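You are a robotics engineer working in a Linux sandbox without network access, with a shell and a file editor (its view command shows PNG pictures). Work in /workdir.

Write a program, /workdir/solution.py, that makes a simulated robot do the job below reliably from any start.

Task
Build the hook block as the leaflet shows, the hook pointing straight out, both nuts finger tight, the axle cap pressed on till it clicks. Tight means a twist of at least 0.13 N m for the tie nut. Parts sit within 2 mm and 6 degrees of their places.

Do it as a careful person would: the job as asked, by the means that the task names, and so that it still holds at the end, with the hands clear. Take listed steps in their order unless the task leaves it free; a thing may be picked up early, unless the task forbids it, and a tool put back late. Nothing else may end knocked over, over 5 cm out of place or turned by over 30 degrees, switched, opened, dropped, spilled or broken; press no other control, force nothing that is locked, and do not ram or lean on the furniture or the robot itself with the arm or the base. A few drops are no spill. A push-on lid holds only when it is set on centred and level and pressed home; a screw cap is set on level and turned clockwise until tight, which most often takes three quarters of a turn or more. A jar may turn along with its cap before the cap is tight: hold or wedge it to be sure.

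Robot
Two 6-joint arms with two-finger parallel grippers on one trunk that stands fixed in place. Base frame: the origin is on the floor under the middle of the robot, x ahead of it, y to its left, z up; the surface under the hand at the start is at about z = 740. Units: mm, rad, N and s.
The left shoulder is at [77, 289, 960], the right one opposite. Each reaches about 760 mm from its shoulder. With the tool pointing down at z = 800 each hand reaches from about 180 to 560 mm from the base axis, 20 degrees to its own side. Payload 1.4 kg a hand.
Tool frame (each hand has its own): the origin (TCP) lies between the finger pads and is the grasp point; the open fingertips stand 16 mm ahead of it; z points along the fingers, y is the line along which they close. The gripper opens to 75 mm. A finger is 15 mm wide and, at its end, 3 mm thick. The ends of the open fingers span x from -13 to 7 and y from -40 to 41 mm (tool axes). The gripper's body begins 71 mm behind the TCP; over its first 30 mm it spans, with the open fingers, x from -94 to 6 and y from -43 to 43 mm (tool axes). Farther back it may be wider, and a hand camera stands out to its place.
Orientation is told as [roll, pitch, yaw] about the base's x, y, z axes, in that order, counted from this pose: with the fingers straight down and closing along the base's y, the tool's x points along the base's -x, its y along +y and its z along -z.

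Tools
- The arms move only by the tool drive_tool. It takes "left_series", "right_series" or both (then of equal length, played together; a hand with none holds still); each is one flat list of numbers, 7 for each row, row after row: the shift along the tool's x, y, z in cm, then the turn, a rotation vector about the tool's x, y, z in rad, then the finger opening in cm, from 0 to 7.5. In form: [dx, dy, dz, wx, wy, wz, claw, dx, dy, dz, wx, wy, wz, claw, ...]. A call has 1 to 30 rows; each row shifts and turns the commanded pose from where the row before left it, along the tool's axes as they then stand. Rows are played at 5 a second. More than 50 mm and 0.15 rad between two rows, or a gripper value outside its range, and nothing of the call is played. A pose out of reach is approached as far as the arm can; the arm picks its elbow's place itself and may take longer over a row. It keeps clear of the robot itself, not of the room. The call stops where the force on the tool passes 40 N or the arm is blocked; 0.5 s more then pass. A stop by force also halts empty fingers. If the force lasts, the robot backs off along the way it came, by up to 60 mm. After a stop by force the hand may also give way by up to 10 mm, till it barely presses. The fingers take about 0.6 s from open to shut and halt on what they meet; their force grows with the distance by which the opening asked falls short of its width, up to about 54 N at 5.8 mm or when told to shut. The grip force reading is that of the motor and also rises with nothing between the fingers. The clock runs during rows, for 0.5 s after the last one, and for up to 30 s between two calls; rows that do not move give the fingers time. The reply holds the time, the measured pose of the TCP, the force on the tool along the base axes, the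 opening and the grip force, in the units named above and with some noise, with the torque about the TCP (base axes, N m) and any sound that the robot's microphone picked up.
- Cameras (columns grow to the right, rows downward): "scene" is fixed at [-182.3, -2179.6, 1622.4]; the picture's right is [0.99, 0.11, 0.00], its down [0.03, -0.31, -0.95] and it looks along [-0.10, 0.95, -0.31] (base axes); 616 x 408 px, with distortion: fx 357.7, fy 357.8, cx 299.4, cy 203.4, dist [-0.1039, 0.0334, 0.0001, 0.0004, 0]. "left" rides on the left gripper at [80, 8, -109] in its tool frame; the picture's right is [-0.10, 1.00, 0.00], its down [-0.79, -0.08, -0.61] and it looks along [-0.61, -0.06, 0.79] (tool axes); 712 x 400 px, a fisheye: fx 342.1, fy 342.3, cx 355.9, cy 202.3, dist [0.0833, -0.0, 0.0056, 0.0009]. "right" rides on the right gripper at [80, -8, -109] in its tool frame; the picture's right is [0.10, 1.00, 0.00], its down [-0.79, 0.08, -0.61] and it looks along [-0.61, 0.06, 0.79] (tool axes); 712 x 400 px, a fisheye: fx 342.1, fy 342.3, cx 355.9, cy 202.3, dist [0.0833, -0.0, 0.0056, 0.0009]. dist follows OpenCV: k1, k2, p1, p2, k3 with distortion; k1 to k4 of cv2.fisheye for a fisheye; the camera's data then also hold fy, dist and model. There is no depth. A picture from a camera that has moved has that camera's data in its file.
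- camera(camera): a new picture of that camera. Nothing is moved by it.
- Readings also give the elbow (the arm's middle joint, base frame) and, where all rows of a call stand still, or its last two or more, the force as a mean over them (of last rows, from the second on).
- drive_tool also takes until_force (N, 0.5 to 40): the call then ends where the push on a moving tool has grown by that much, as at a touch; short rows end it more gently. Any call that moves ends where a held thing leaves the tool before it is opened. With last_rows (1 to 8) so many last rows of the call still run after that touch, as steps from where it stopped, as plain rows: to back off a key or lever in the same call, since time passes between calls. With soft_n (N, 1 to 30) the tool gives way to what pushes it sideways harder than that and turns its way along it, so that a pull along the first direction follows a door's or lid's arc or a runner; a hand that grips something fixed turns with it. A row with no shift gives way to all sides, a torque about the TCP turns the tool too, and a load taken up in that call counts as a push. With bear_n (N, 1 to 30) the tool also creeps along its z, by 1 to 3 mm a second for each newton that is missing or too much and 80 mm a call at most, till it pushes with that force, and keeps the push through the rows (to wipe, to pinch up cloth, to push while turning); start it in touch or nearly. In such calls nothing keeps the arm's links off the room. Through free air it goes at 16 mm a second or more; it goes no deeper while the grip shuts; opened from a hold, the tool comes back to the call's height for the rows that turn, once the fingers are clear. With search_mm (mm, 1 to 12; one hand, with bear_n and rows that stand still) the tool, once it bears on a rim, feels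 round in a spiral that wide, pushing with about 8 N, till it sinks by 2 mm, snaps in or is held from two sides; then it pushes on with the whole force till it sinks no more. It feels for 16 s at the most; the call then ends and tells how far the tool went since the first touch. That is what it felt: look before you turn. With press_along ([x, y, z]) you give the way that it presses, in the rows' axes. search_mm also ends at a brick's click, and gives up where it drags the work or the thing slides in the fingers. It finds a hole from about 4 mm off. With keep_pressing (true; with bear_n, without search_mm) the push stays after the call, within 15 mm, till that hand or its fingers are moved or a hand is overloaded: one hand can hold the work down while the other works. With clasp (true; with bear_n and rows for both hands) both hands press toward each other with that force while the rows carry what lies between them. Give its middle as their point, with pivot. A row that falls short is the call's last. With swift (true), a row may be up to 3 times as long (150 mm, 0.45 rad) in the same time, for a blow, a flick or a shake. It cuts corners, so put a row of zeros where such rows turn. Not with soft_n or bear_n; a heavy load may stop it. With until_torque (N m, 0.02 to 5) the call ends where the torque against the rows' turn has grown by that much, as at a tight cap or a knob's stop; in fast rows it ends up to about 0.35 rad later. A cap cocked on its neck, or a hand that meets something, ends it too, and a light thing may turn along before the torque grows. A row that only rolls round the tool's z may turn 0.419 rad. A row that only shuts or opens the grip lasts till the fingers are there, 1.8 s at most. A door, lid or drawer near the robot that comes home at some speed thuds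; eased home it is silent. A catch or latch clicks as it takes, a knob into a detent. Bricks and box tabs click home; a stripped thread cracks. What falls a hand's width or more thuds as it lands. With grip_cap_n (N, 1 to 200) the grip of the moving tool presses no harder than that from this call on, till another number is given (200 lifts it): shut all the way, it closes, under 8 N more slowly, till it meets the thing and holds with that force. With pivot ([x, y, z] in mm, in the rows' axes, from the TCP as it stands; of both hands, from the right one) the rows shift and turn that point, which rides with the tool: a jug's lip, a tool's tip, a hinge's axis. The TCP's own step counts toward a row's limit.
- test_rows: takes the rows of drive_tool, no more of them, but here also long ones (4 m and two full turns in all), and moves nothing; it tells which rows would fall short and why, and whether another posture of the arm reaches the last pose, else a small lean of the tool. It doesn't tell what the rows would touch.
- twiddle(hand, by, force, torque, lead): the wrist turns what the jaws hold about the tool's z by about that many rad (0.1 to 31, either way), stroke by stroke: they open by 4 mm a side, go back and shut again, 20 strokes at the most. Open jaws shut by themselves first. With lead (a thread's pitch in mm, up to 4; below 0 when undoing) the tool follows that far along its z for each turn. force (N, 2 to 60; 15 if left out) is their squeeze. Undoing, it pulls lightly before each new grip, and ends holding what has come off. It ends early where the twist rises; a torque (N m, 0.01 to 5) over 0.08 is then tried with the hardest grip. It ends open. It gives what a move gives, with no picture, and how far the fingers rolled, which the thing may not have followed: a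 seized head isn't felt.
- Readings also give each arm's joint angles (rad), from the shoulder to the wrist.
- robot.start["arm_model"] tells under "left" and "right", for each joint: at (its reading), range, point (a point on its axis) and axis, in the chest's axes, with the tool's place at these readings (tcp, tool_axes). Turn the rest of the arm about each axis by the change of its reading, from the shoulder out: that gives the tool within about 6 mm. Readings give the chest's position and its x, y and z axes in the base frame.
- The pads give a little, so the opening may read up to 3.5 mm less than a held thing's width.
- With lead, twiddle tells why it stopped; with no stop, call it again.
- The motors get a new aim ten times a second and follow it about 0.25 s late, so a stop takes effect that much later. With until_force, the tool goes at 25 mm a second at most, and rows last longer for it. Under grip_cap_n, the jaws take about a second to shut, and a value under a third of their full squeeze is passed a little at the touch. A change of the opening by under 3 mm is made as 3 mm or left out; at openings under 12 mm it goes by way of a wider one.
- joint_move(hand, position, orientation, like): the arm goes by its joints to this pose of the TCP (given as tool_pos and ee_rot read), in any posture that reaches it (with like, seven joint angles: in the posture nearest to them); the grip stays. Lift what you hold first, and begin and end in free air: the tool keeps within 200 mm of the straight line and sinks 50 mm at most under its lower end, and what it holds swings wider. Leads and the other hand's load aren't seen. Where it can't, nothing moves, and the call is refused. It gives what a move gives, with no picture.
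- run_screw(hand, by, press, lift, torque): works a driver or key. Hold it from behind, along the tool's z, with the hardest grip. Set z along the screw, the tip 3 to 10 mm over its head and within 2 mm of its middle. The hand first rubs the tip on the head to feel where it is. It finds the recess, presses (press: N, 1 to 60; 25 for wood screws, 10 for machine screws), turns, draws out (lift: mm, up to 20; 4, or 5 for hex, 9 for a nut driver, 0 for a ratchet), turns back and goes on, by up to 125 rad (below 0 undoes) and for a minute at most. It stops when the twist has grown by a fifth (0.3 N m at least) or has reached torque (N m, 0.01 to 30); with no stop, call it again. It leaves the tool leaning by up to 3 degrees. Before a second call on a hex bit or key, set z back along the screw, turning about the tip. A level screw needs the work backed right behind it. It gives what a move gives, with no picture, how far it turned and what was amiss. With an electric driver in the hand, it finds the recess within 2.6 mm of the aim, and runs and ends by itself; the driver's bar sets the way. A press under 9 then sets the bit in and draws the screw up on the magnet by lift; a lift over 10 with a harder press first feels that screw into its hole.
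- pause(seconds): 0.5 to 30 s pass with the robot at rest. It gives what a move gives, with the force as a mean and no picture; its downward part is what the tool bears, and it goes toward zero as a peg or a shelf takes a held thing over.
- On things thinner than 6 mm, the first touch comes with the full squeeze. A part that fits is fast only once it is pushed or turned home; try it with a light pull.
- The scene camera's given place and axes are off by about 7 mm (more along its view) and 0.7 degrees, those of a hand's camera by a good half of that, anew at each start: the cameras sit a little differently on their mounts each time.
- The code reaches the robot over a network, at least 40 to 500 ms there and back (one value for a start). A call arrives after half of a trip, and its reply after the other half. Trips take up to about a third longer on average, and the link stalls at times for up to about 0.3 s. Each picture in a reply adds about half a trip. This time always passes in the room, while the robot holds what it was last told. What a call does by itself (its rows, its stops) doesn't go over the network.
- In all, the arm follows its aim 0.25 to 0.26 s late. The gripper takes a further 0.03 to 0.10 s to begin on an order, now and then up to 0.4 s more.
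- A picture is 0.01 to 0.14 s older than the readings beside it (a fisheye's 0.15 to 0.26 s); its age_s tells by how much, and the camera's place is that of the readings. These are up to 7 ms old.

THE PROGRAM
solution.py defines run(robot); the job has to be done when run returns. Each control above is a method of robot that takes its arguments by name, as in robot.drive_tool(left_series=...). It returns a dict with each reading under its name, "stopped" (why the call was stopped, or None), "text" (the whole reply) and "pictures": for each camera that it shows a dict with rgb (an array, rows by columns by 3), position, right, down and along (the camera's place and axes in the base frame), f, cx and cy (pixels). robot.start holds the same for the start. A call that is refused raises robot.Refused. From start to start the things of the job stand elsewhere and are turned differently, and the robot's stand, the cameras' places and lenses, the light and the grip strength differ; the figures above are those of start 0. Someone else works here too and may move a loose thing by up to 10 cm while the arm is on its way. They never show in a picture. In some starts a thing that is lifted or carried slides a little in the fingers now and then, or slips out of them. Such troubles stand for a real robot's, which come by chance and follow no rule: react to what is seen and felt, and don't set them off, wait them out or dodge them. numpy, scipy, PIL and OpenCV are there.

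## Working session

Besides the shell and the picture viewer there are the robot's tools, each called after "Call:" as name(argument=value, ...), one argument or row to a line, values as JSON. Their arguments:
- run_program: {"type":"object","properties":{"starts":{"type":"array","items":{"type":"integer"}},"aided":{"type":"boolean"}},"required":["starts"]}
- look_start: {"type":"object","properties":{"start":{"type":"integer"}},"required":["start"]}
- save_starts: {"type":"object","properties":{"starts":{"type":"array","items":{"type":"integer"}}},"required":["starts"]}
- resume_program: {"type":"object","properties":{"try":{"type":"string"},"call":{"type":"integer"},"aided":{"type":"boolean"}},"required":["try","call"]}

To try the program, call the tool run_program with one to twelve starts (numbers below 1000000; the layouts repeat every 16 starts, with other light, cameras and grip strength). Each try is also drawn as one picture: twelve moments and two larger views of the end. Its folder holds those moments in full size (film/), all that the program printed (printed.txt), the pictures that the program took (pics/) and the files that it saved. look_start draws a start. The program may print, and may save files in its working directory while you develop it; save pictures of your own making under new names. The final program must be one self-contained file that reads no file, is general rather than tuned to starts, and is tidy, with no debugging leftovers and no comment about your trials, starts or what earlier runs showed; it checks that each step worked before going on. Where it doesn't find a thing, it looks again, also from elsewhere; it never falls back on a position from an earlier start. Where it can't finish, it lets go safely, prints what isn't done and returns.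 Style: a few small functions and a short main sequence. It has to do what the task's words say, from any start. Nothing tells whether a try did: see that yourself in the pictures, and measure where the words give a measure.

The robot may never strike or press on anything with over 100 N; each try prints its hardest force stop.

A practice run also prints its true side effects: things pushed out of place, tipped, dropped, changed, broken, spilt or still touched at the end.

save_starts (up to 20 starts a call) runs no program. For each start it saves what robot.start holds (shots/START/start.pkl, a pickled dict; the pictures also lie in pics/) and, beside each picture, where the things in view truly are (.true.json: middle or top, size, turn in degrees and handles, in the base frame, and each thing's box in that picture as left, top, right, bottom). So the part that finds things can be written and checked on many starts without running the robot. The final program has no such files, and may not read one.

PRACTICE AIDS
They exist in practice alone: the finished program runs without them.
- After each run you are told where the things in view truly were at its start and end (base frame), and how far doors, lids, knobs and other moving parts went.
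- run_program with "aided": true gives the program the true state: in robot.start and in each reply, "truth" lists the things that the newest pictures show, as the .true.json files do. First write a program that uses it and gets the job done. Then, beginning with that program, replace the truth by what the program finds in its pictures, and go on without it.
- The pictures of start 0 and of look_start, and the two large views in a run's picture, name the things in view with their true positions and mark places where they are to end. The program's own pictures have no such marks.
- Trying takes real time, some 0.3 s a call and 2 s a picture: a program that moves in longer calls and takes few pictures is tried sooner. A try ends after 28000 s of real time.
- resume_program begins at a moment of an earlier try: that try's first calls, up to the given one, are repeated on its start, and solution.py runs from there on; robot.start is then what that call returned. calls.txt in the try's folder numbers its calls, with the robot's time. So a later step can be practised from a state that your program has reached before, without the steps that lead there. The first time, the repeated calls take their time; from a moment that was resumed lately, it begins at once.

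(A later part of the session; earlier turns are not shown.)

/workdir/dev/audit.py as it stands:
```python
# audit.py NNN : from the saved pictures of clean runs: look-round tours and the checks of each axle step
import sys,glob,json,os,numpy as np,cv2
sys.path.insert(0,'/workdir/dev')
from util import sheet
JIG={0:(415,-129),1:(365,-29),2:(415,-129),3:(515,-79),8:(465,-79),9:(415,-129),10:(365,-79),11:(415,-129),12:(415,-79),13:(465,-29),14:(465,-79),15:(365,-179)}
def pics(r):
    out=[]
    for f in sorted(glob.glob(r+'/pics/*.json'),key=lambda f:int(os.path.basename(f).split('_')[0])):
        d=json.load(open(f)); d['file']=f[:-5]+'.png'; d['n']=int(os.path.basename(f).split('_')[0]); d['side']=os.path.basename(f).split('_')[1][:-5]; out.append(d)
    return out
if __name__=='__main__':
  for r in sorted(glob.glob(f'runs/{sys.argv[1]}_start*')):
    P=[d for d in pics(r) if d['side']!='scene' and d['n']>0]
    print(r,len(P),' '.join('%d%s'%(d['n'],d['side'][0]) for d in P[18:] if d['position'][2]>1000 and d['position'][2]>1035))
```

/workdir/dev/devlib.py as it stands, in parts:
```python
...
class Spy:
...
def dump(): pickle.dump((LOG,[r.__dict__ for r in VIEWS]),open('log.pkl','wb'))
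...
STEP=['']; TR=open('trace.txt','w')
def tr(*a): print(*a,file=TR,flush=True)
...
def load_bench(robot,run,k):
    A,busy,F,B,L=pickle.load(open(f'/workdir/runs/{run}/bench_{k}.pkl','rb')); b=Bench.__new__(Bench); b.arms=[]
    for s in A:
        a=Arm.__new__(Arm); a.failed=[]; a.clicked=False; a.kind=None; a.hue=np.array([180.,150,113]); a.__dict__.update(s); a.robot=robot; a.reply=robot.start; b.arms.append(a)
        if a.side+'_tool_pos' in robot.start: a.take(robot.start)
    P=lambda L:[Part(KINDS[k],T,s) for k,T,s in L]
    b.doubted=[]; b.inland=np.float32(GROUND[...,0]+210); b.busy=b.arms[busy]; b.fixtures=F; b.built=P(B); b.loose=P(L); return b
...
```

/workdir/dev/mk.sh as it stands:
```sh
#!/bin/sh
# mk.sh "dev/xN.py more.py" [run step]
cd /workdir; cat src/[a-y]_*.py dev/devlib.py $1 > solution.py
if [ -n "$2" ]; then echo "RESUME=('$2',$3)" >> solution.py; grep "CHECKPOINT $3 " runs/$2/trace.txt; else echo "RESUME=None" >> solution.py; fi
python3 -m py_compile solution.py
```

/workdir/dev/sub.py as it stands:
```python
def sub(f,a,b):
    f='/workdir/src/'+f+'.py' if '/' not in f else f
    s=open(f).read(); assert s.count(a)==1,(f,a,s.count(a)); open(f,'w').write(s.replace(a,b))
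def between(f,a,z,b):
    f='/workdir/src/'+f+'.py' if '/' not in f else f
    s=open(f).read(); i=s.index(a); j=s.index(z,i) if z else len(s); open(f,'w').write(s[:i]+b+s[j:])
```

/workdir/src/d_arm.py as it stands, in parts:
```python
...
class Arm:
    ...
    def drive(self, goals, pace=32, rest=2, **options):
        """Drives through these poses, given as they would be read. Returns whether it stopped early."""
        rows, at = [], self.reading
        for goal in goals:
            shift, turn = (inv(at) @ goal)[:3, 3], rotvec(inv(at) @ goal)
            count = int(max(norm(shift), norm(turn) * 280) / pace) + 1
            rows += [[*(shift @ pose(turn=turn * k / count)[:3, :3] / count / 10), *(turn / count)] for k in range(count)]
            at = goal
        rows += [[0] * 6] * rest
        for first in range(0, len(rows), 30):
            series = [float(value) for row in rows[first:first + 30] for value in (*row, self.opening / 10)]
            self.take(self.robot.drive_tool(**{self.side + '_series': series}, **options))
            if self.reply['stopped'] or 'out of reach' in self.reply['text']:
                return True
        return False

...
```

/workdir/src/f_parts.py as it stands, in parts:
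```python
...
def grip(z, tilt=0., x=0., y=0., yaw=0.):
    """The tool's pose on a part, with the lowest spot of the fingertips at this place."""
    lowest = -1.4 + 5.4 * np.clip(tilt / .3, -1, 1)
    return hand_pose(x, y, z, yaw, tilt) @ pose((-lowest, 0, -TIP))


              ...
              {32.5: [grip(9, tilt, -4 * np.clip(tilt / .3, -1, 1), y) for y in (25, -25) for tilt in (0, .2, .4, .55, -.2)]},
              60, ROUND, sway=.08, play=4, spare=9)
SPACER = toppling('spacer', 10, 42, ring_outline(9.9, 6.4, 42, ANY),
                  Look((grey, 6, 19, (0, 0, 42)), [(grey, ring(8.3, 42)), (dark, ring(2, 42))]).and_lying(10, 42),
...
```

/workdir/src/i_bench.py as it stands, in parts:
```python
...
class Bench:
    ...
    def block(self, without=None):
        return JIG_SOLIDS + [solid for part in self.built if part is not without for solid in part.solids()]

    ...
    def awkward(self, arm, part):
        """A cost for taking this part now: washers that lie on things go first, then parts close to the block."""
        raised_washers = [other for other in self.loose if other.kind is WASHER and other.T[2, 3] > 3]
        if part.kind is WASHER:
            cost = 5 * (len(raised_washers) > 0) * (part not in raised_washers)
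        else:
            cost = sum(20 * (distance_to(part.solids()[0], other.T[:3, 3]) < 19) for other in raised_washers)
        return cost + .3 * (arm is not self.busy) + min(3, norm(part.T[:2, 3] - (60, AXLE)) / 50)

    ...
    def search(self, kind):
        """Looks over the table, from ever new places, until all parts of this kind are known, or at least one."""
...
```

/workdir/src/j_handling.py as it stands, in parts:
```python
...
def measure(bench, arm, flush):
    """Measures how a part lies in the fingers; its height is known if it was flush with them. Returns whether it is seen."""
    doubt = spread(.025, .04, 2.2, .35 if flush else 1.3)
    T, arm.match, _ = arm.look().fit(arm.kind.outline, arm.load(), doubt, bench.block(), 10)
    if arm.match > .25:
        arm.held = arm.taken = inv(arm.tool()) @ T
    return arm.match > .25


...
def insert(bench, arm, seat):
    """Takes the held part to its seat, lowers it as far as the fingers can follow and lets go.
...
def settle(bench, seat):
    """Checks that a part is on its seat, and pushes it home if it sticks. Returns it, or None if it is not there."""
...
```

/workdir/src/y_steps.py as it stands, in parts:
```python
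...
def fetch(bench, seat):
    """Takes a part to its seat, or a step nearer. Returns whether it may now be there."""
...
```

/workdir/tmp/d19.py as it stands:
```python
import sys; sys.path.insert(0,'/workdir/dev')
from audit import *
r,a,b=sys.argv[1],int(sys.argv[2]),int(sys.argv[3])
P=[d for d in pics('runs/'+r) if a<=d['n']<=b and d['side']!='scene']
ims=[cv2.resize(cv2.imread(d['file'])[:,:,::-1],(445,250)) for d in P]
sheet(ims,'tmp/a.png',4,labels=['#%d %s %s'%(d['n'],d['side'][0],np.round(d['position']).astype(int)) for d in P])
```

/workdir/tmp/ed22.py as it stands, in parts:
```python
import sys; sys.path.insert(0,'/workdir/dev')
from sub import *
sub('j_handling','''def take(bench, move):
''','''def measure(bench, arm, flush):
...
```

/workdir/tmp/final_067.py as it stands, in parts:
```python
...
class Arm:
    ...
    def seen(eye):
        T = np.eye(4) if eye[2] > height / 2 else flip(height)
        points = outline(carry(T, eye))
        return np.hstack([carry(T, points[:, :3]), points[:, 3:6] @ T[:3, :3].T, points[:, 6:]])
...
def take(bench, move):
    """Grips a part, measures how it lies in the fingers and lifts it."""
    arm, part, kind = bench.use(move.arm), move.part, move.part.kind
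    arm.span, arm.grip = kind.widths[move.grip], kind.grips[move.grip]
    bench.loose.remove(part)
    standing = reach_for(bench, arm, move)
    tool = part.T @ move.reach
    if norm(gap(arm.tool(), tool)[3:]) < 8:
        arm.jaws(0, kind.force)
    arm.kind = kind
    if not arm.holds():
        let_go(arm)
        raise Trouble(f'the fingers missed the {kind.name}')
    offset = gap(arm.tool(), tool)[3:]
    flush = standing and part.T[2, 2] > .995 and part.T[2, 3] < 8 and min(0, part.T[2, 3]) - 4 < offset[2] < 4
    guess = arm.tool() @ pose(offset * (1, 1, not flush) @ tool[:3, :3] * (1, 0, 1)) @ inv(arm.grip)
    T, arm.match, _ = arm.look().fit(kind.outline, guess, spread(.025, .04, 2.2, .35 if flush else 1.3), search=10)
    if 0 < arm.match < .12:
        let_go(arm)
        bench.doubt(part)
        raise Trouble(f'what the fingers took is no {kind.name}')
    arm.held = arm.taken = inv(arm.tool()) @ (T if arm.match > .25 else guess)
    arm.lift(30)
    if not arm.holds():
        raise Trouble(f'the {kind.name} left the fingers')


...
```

Call:
resume_program(
  try="067_start296",
  call=128,
  aided=true,
)

```text
start 296: the program ran to its end; ended at 421 s after 51 calls; force stops 0; side effects: none; picture: runs/070_start296/film.png
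truly, at the start (base frame, mm): sheave washer middle [290.0, 183.0, 741.0], turned 15.0 degrees; sheave bush middle [734.0, 141.0, 748.0], turned 32.0 degrees; rope sheave middle [447.0, 254.0, 748.0], turned 98.0 degrees; sheave washer middle [443.0, 176.0, 741.0], turned 179.0 degrees; sheave bush middle [293.0, -5.0, 748.0], turned -175.0 degrees; rope sheave middle [336.0, 298.0, 748.0], turned 0.0 degrees; sheave washer middle [606.0, 181.0, 741.0], turned -118.0 degrees; spacer tube middle [331.0, 131.0, 761.0], turned 30.0 degrees; spacer tube middle [622.0, -21.0, 761.0], turned -142.0 degrees; crosshead with hook middle [333.0, -199.0, 760.0], turned 103.0 degrees; drilled cheek middle [553.0, -411.0, 760.0], turned -109.0 degrees; tie nut middle [322.0, -48.0, 746.0], turned 89.0 degrees; tie nut middle [376.0, -48.0, 746.0], turned -15.0 degrees; axle cap middle [499.0, -245.0, 746.0], turned -84.0 degrees; studded cheek middle [465.0, -79.0, 786.0], turned -90.0 degrees; long washer rest middle [550.0, 190.0, 748.0], turned -90.0 degrees
truly, at the end (base frame, mm): sheave washer middle [290.0, 183.0, 741.0], turned 15.0 degrees; sheave bush middle [734.0, 141.0, 748.0], turned 32.0 degrees; rope sheave middle [447.0, 254.0, 748.0], turned 98.0 degrees; sheave washer middle [464.0, -55.0, 758.0], turned -165.0 degrees; sheave bush middle [465.0, -55.0, 767.0], turned 150.0 degrees; rope sheave middle [464.0, 1.0, 765.0], turned -175.0 degrees; sheave washer middle [606.0, 181.0, 741.0], turned -118.0 degrees; spacer tube middle [331.0, 131.0, 761.0], turned 30.0 degrees; spacer tube middle [622.0, -21.0, 761.0], turned -142.0 degrees; crosshead with hook middle [333.0, -199.0, 760.0], turned 103.0 degrees; drilled cheek middle [553.0, -411.0, 760.0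], turned -109.0 degrees; tie nut middle [322.0, -48.0, 746.0], turned 89.0 degrees; tie nut middle [376.0, -48.0, 746.0], turned -15.0 degrees; axle cap middle [499.0, -245.0, 746.0], turned -84.0 degrees; long washer rest middle [550.0, 190.0, 748.0], turned -90.0 degrees; hook rest middle [450.0, -340.0, 748.0], turned -90.0 degrees
```

```bash
cd /workdir && cat runs/070_start296/trace.txt; tail -3 runs/070_start296/calls.txt
```

```text
jig [432.66 -50.48 -12.25] 0.6485110783994297
jig [459.28 -71.74  -4.92] 0.8154344513219055
jig [469.24 -78.67   0.55] 0.774916414647081
jig [461.99 -93.53   1.05] 0.7207722273057052
jig [435.12 -88.27  -8.41] 0.8032383781815703
jig [428.77 -72.34  -3.11] 0.7392763903738174
jig [496.58 -72.91 -13.2 ] 0.7269472684822456
jig [473.54 -76.13   3.73] 0.7773323709155504
jig [466.99 -81.08   4.25] 0.7658504068769221
jig [474.21 -88.19   7.  ] 0.7381959396934501
jig [488.08 -80.88   6.78] 0.8678127595179967
jig [489.88 -70.59  -4.26] 0.690479903893723
LOOSE [('washer', 142.0, 260.0, -0.0, 0.8), ('washer', -176.0, 262.0, -0.0, 0.8), ('bush', 269.0, 220.0, -0.0, 0.6), ('sheave', -18.0, 333.0, 0.0, 0.79), ('spacer', -134.0, 210.0, -0.0, 0.77), ('spacer', 157.0, 58.0, -0.0, 0.72), ('crosshead', -130.0, -166.0, 3.0, 0.7), ('drilled cheek', 89.0, -332.0, 16.0, 0.8), ('nut', -143.0, 31.0, 0.0, 0.76), ('nut', -89.0, 31.0, 0.0, 0.71), ('axle cap', 34.0, -165.0, -0.0, 0.74)]
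CHECKPOINT 2 call 167
[(array([-18., 333.,   8.]), 0, 98.0), (array([-1., 80., 25.]), 3, -175.0)]
  notice 6 [(-18.0, 332.0, 0.0, 0.71, 'true-est [ 0.5  1.1 -0. ] tilt 0/0'), (-2.0, 79.0, 18.0, 0.49, 'true-est [ 0.6  0.9 -0.8] tilt 3/3')]
-30.0 [ -0.5 -30.3  15.7] [-0.04 -0.02] 0.02
78.0 [-0.8 77.5 15.5] [-0.01  0.06] 0.54
-30.0 [  0. -30.  16.] [0. 0.] 0.0
78.0 [-0.1 77.6 16.5] [-0.01  0.03] 0.6
-30.0 [  0.1 -30.   16.5] [ 0.01 -0.01] 0.04
78.0 [-0.9 77.7 15.3] [-0.    0.02] 0.56
-30.0 [ -0.2 -30.   15.4] [-0.01 -0.  ] 0.02
78.0 [-0.1 78.4 16.2] [-0.02  0.03] 0.59
-30.0 [  0. -30.  16.] [0. 0.] 0.0
78.0 [-0.4 77.9 16.8] [-0.02  0.05] 0.41
-30.0 [  0.2 -30.1  17.6] [ 0.03 -0.04] 0.0
78.0 [-0.1 78.1 16.1] [0.   0.06] 0.49
CHECKPOINT 3 call 179
177 418.9 s camera
178 421.2 s drive_tool
179 421.3 s camera
```

```bash
cd /workdir && cp -r src tmp/src_ed22 && cat > tmp/ed23.py <<'E'
import sys; sys.path.insert(0,'/workdir/dev')
from sub import *
sub('f_parts','''              60, ROUND, sway=.08, play=4, spare=9)
''','''              60, ROUND, sway=.08, play=4, spare=9, rough=[(69, grip(0, x=31))])
''')
sub('d_arm',"(*row, self.opening / 10)]","(*row, min(self.opening, OPEN) / 10)]")
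sub('i_bench','''        """A cost for taking this part now: washers that lie on things go first, then parts close to the block."""
''','''        """A cost for taking this part now: what lies in the way or on things goes first, then what is near the block."""
''')
sub('i_bench','''        return cost + .3 * (arm is not self.busy)''','''        cost += 30 * (norm(part.T[:2, 3] - (0, AXLE)) > 2 * part.kind.bodies[0][1])
        return cost + .3 * (arm is not self.busy)''')
E
python3 tmp/ed23.py
cat > dev/x15.py <<'E'
def run(robot):
    robot=Spy(robot)
    try:
        b=load_bench(robot,'070_start296',3); robot.n=179
        seat=SEATS[2]; STEP[0]=seat.kind.name; JIG[0]=np.array([465.,-79,740])
        for _ in range(3):
            b.search(seat.kind)
            if fetch(b,seat) and settle(b,seat): print('DONE'); break
    except Exception as e: print('FAILED',repr(e)); tr(traceback.format_exc()[-600:])
    dump()
E
sh dev/mk.sh dev/x15.py
```

```text
(no output)
```

Call:
resume_program(
  try="070_start296",
  call=179,
  aided=true,
)

```text
start 296: the program ran to its end; ended at 620 s after 68 calls; force stops 0; side effects: none; picture: runs/071_start296/film.png
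truly, at the start (base frame, mm): sheave washer middle [290.0, 183.0, 741.0], turned 15.0 degrees; sheave bush middle [734.0, 141.0, 748.0], turned 32.0 degrees; rope sheave middle [447.0, 254.0, 748.0], turned 98.0 degrees; sheave washer middle [443.0, 176.0, 741.0], turned 179.0 degrees; sheave bush middle [293.0, -5.0, 748.0], turned -175.0 degrees; rope sheave middle [336.0, 298.0, 748.0], turned 0.0 degrees; sheave washer middle [606.0, 181.0, 741.0], turned -118.0 degrees; spacer tube middle [331.0, 131.0, 761.0], turned 30.0 degrees; spacer tube middle [622.0, -21.0, 761.0], turned -142.0 degrees; crosshead with hook middle [333.0, -199.0, 760.0], turned 103.0 degrees; drilled cheek middle [553.0, -411.0, 760.0], turned -109.0 degrees; tie nut middle [322.0, -48.0, 746.0], turned 89.0 degrees; tie nut middle [376.0, -48.0, 746.0], turned -15.0 degrees; axle cap middle [499.0, -245.0, 746.0], turned -84.0 degrees; studded cheek middle [465.0, -79.0, 786.0], turned -90.0 degrees; long washer rest middle [550.0, 190.0, 748.0], turned -90.0 degrees
truly, at the end (base frame, mm): sheave washer middle [290.0, 183.0, 741.0], turned 15.0 degrees; sheave bush middle [734.0, 141.0, 748.0], turned 32.0 degrees; rope sheave middle [447.0, 254.0, 748.0], turned 98.0 degrees; sheave washer middle [465.0, -56.0, 758.0], turned -167.0 degrees; sheave bush middle [465.0, -56.0, 767.0], turned 127.0 degrees; rope sheave middle [472.0, -2.0, 765.0], turned -157.0 degrees; sheave washer middle [606.0, 181.0, 741.0], turned -118.0 degrees; spacer tube middle [331.0, 131.0, 761.0], turned 30.0 degrees; spacer tube middle [622.0, -21.0, 761.0], turned -142.0 degrees; crosshead with hook middle [333.0, -199.0, 760.0], turned 103.0 degrees; drilled cheek middle [553.0, -411.0, 760.0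], turned -109.0 degrees; tie nut middle [322.0, -48.0, 746.0], turned 89.0 degrees; tie nut middle [376.0, -48.0, 746.0], turned -15.0 degrees; axle cap middle [499.0, -245.0, 746.0], turned -84.0 degrees; studded cheek middle [465.0, -79.0, 786.0], turned -90.0 degrees; long washer rest middle [550.0, 190.0, 748.0], turned -90.0 degrees
```

```bash
cd /workdir && cat runs/071_start296/trace.txt | cut -c1-200; python3 tmp/d19.py 071_start296 0 1000
```

```text
 plan left 22.4 at [-2. 79. 18.] tilts 0.05 0.00 goal [-120.  140.    0.] RELAY
  locate #181 [-1.7 79.6 18. ] true-est [ 0.7  0.  -1. ] tilt 3/3
  locate #183 [-1.9 79.5 17.8] true-est [ 1.   0.1 -0.8] tilt 3/3
  jaws0 #189 tip [ 16.  114.9  15.3] load [ 15.6 115.1  31.2] F [5.7, 1.9, 1.7] w 0.0  
  jaws78.0 #190 tip [ 13.1 107.3  14.6] load [ 12.9 108.   30.5] F [5.8, -2.2, -0.7] w 75.0  
TROUBLE the fingers missed the sheave
  notice 6 [(-18.0, 332.0, 0.0, 0.7, 'true-est [-0.2  1.3 -0.1] tilt 0/0'), (-5.0, 73.0, 14.0, 0.44, 'true-est [-2.3  3.1  3.4] tilt 3/4')]
 plan right 23.2 at [-5. 73. 14.] tilts 0.06 0.00 goal [-120. -260.    0.] RELAY
  locate #208 [-5.  75.4 17.7] true-est [-2.1  1.3 -0.7] tilt 3/2
  locate #210 [-4.8 75.3 18.1] true-est [-2.3  1.4 -1.1] tilt 3/2
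  jaws0 #216 tip [-33.   99.5  15.7] load [-32.7  99.6  31.7] F [0.6, 6.8, 1.6] w 0.0  
  jaws78.0 #217 tip [-29.4  93.3  16.1] load [-29.1  93.8  32.1] F [-1.5, -1.7, 0.7] w 74.6  
TROUBLE the fingers missed the sheave
  notice 6 [(-18.0, 333.0, 0.0, 0.78, 'true-est [ 0.   0.2 -0.1] tilt 0/0')]
  notice 6 [(-18.0, 333.0, 0.0, 0.7, 'true-est [ 0.2  0.5 -0.1] tilt 0/0'), (7.0, 77.0, 16.0, 0.33, 'true-est [ 1.6 -1.9  1.5] tilt 3/16')]
 plan left 23.7 at [ 7. 77. 16.] tilts 0.28 0.00 goal [-120.  140.    0.] RELAY
TROUBLE the sheave is no longer in its place
```

View /workdir/tmp/a.png

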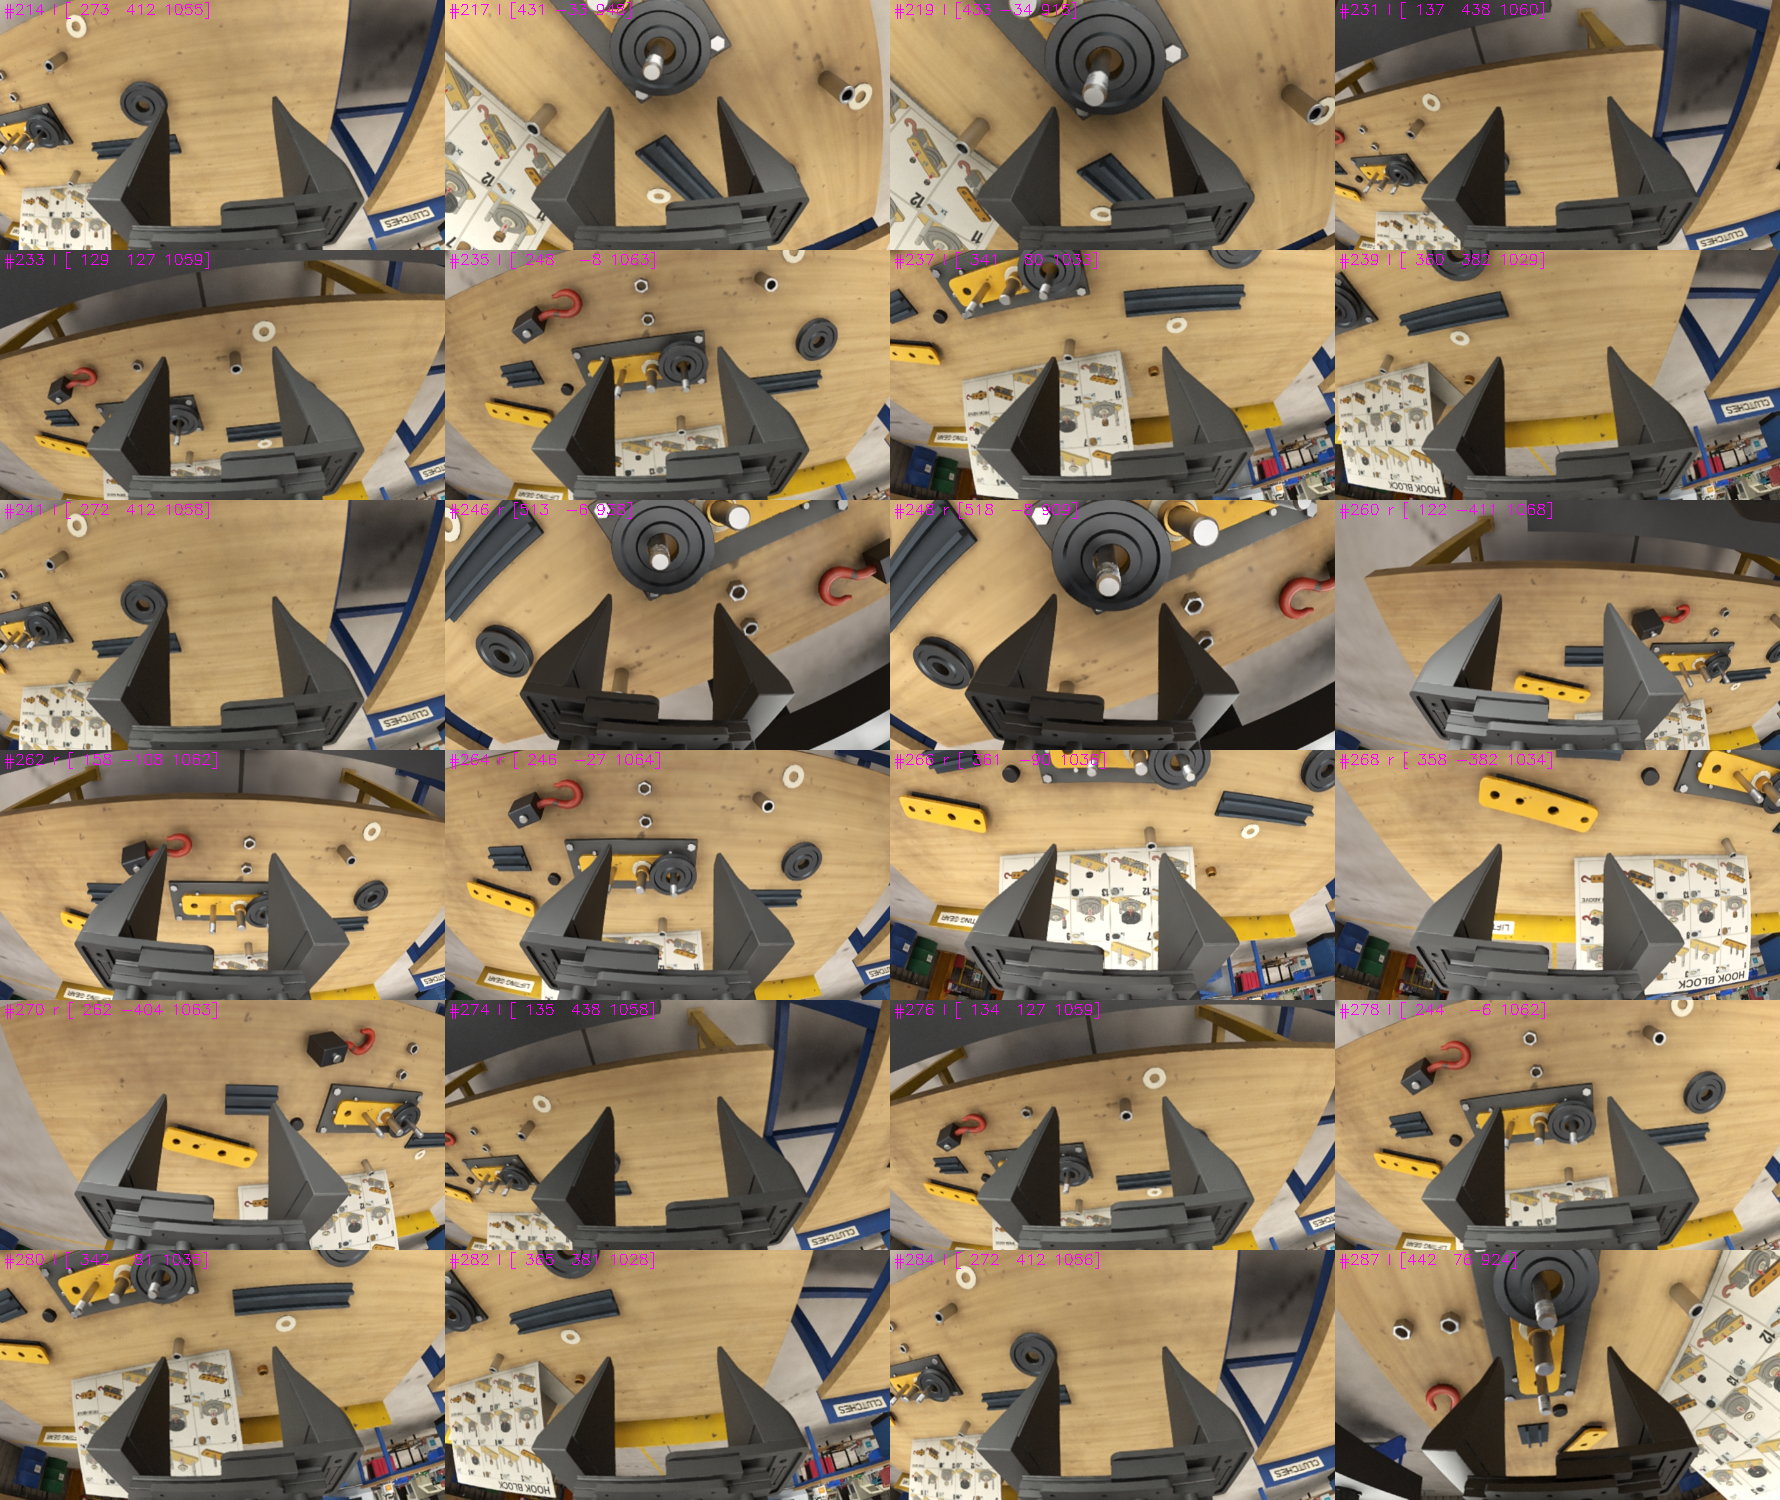

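```bash
cd /workdir; python3 - <<'E'
import cv2,numpy as np
a=cv2.imread('runs/067_start291/pics/271_left.png')[40:220,290:540]
b=cv2.imread('runs/071_start296/pics/219_left.png')[0:180,220:470]
c=cv2.imread('runs/067_start293/pics/196_left.png')[0:180,100:350]
cv2.imwrite('tmp/a.png',cv2.resize(np.hstack([a,b,c]),None,fx=2.5,fy=2.5,interpolation=cv2.INTER_CUBIC).astype(float).__mul__(1.7).clip(0,255).astype('u1'))
E
```

```text
(no output)
```

View /workdir/tmp/a.png

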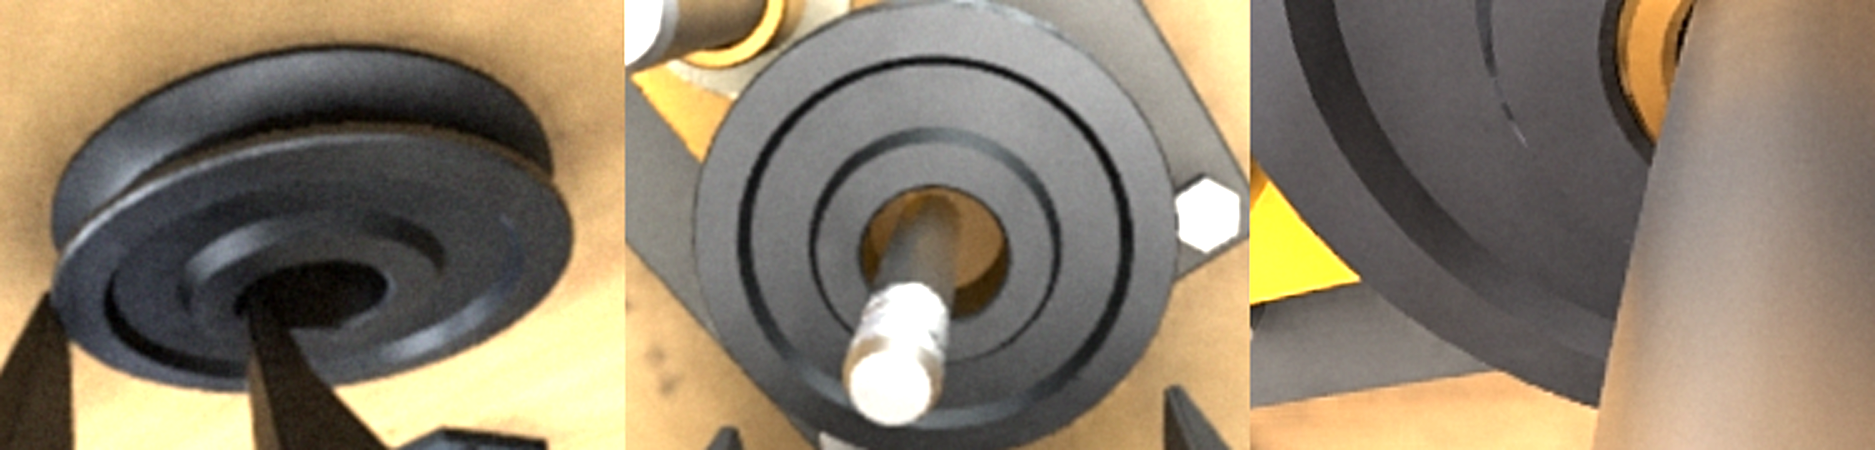

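```bash
cd /workdir && cp tmp/src_ed22/* src/ && python3 - <<'E'
import sys; sys.path.insert(0,'/workdir/dev')
from sub import *
sub('j_handling','"""Measures how a part lies in the fingers; its height is known if it was flush with them. Returns whether it is seen."""','"""Measures how a part lies in the fingers, whose tips may be flush with its foot. Returns whether it is seen."""')
sub('j_handling','"""Grips a part, measures how it lies in the fingers and lifts it."""','"""Grips a part, measures how it lies in the fingers and lifts it. One that the block hides is lifted first."""')
E
sh dev/final.sh; cp solution.py tmp/final_072.py; diff tmp/final_067.py solution.py; awk 'length>122' solution.py | wc -l; grep -n "open(\|pickle\|truth\|print(" solution.py; cat src/k_fastening.py
```

```text
 1764 11396 84905 solution.py
0
1351a1352,1360
> def measure(bench, arm, flush):
>     """Measures how a part lies in the fingers, whose tips may be flush with its foot. Returns whether it is seen."""
>     doubt = spread(.025, .04, 2.2, .35 if flush else 1.3)
>     T, arm.match, _ = arm.look().fit(arm.kind.outline, arm.load(), doubt, bench.block(), 10)
>     if arm.match > .25:
>         arm.held = arm.taken = inv(arm.tool()) @ T
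>     return arm.match > .25
> 
> 
1353c1362
<     """Grips a part, measures how it lies in the fingers and lifts it."""
---
>     """Grips a part, measures how it lies in the fingers and lifts it. One that the block hides is lifted first."""
1367,1369c1376,1379
<     guess = arm.tool() @ pose(offset * (1, 1, not flush) @ tool[:3, :3] * (1, 0, 1)) @ inv(arm.grip)
<     T, arm.match, _ = arm.look().fit(kind.outline, guess, spread(.025, .04, 2.2, .35 if flush else 1.3), search=10)
<     if 0 < arm.match < .12:
---
>     arm.held = arm.taken = pose(offset * (1, 1, not flush) @ tool[:3, :3] * (1, 0, 1)) @ inv(arm.grip)
>     if measure(bench, arm, flush):
>         arm.lift(30)
>     elif 0 < arm.match < .12:
1373,1374c1383,1385
<     arm.held = arm.taken = inv(arm.tool()) @ (T if arm.match > .25 else guess)
<     arm.lift(30)
---
>     else:
>         arm.rise()
>         measure(bench, arm, flush)
1407c1418,1419
<         watch(bench, arm)
---
>         if not watch(bench, arm):
>             raise Trouble(f'the {arm.kind.name} has tipped in the fingers')
7
1761:        print('The hook block is built.')
1763:        print(f'Stopped: {trouble}. Not done:', ', '.join([seat.kind.name for seat in left] + ['hook straight out']))
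# ---------------------------------------------------------------- nuts and cap

PITCH = 1.75
TWIST = .25


def plan_stroke(bench, nut):
    """The arm, the tool's first pose on the nut and the angle of the best clockwise stroke."""
    options, clear = [], pose((0, 0, 2.5))
    for arm in bench.arms:
        costs = rate(arm, NUT, nut.T @ clear @ ROUND[::2], bench.solids(nut)) + (arm is not bench.busy)
        for flats in 1, 2, 3:
            worst = np.max([np.roll(costs, k, 0) for k in range(2 * flats + 1)], axis=0)[::2]
            flat, grip = np.unravel_index(worst.argmin(), worst.shape)
            reach = clear @ NUT.alike[flat] @ NUT.grips[grip]
            options.append((worst.min() - 3 * np.log(flats), arm, reach, flats * np.pi / 3))
    cost, *stroke = min(options, key=lambda option: option[0])
    if not np.isfinite(cost):
        raise Trouble('a nut is out of reach')
    return stroke


def straddle(bench, arm, nut, reach, lead):
    """Sets the open fingers round a nut and corrects its pose. Returns how far they fell short at first."""
    arm.opening, goal = 36, arm.as_read(nut.T @ reach)
    if norm(gap(arm.reading, goal)[3:]) > 20:
        arm.travel(raised(nut.T @ reach, 20))
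        arm.go(nut.T @ reach, 1)
    else:
        halfway = nut.T @ spin(arm.sign * (arm.q - arm.solve(nut.T @ reach)[0])[5] / 2) @ reach
        arm.drive([arm.as_read(halfway), nudged(goal, lead)], 85, swift=True)
    short, view = gap(arm.reading, goal), arm.look()
    arm.learn(view, arm.q, bench.block())
    T, edges, _ = view.fit(NUT.outline, nut.T, spread(.02, .15, .7, 1), search=4)
    if edges > .25:
        nut.T = nudged(nut.T, gap(nut.T, T) * (0, 0, 1, 0, 0, 1))
    if norm(gap(arm.tool(), nut.T @ reach) * (15, 15, 15, 1, 1, .6)) > 1.8:
        arm.go(nut.T @ reach, 1.2)
    return short


def twist(arm, nut, angle, pace):
    """Grips the nut and turns it clockwise till it resists. Returns by how much it turned."""
    axis, first, arm.opening = nut.T[:3, 3], arm.tool(), 0
    way = arm.as_read(np.array([pose(axis - (0, 0, PITCH * turn / (2 * np.pi))) @ spin(-turn) @ pose(-axis) @ first
                                for turn in np.linspace(0, angle, int(angle / pace) + 2)]))
    arm.drive(pose((arm.reading - way[0])[:3, 3]) @ way, 120, 1, swift=pace > .15, until_torque=TWIST, grip_cap_n=32)
    turned = -rotvec(arm.tool() @ inv(first) @ spin(angle / 2))[2] + angle / 2
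    nut.T = raised(nut.T, -PITCH * turned / (2 * np.pi)) @ spin(-turned)
    return turned


def tighten(bench, nut):
    """Runs a nut down its stud, stroke by stroke, till it sits on the cheek and withstands two fresh strokes."""
    lead, stalls = np.zeros(6), 0
    for _ in range(70):
        nut.T[2, 3] = max(nut.T[2, 3], BLOCK_TOP)
        arm, reach, angle = plan_stroke(bench, nut)
        lead = (.9 * lead + .6 * straddle(bench, bench.use(arm), nut, reach, lead)).clip(-3, 3)
        left = nut.T[2, 3] - BLOCK_TOP
        if left > 8.5:
            arm.jaws(0, 32)
            arm.press(3)
        turned = twist(arm, nut, angle, .25 if left > 2.2 else .1)
        if arm.width < 15:
            raise Trouble('a nut is no longer on its stud')
        stalls = stalls + 1 if arm.reply['stopped'] and turned < .35 and left < 1.8 else 0
        arm.jaws(36)
        if stalls == 2:
            return arm.rise()
    raise Trouble('a nut did not get tight')


def snap_on(bench, cap, seat):
    """Presses on the cap with shut fingers, ever harder, till it clicks."""
    arm = touch(bench, cap, seat, 0)
    for force in 8, 14, 20, 26, 30:
        arm.press(force, 10)
        if any(hand.clicked for hand in bench.arms):
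            return arm.rise()
    raise Trouble('the axle cap did not click')


def straighten(bench, seat):
    """Checks that the hook points straight out, and swings it there if it does not."""
    bench.built = [part for part in bench.built if part.kind is not CROSSHEAD]
    for _ in range(4):
        hook = inspect(bench, seat)
        if hook is None:
            break
        if abs(rotvec(hook.T)[2]) < .055:
            return
        way = np.array([seat.pose() @ spin(yaw) for yaw in np.linspace(rotvec(hook.T)[2], 0, 8)])
        arm, grip = handiest(bench, lambda arm: rate(arm, HOOK_END, way, bench.solids()).max(0), 'the hook')
        tools, arm.opening = way @ HOOK_END.grips[grip], OPEN
        arm.travel(raised(tools[0], 30))
        arm.go(tools[0], 1)
        arm.jaws(0, 15)
        arm.drive(arm.as_read(tools[1:]), 10)
        arm.jaws(OPEN)
        arm.rise()
    raise Trouble('the hook was not seen to point straight out')
```

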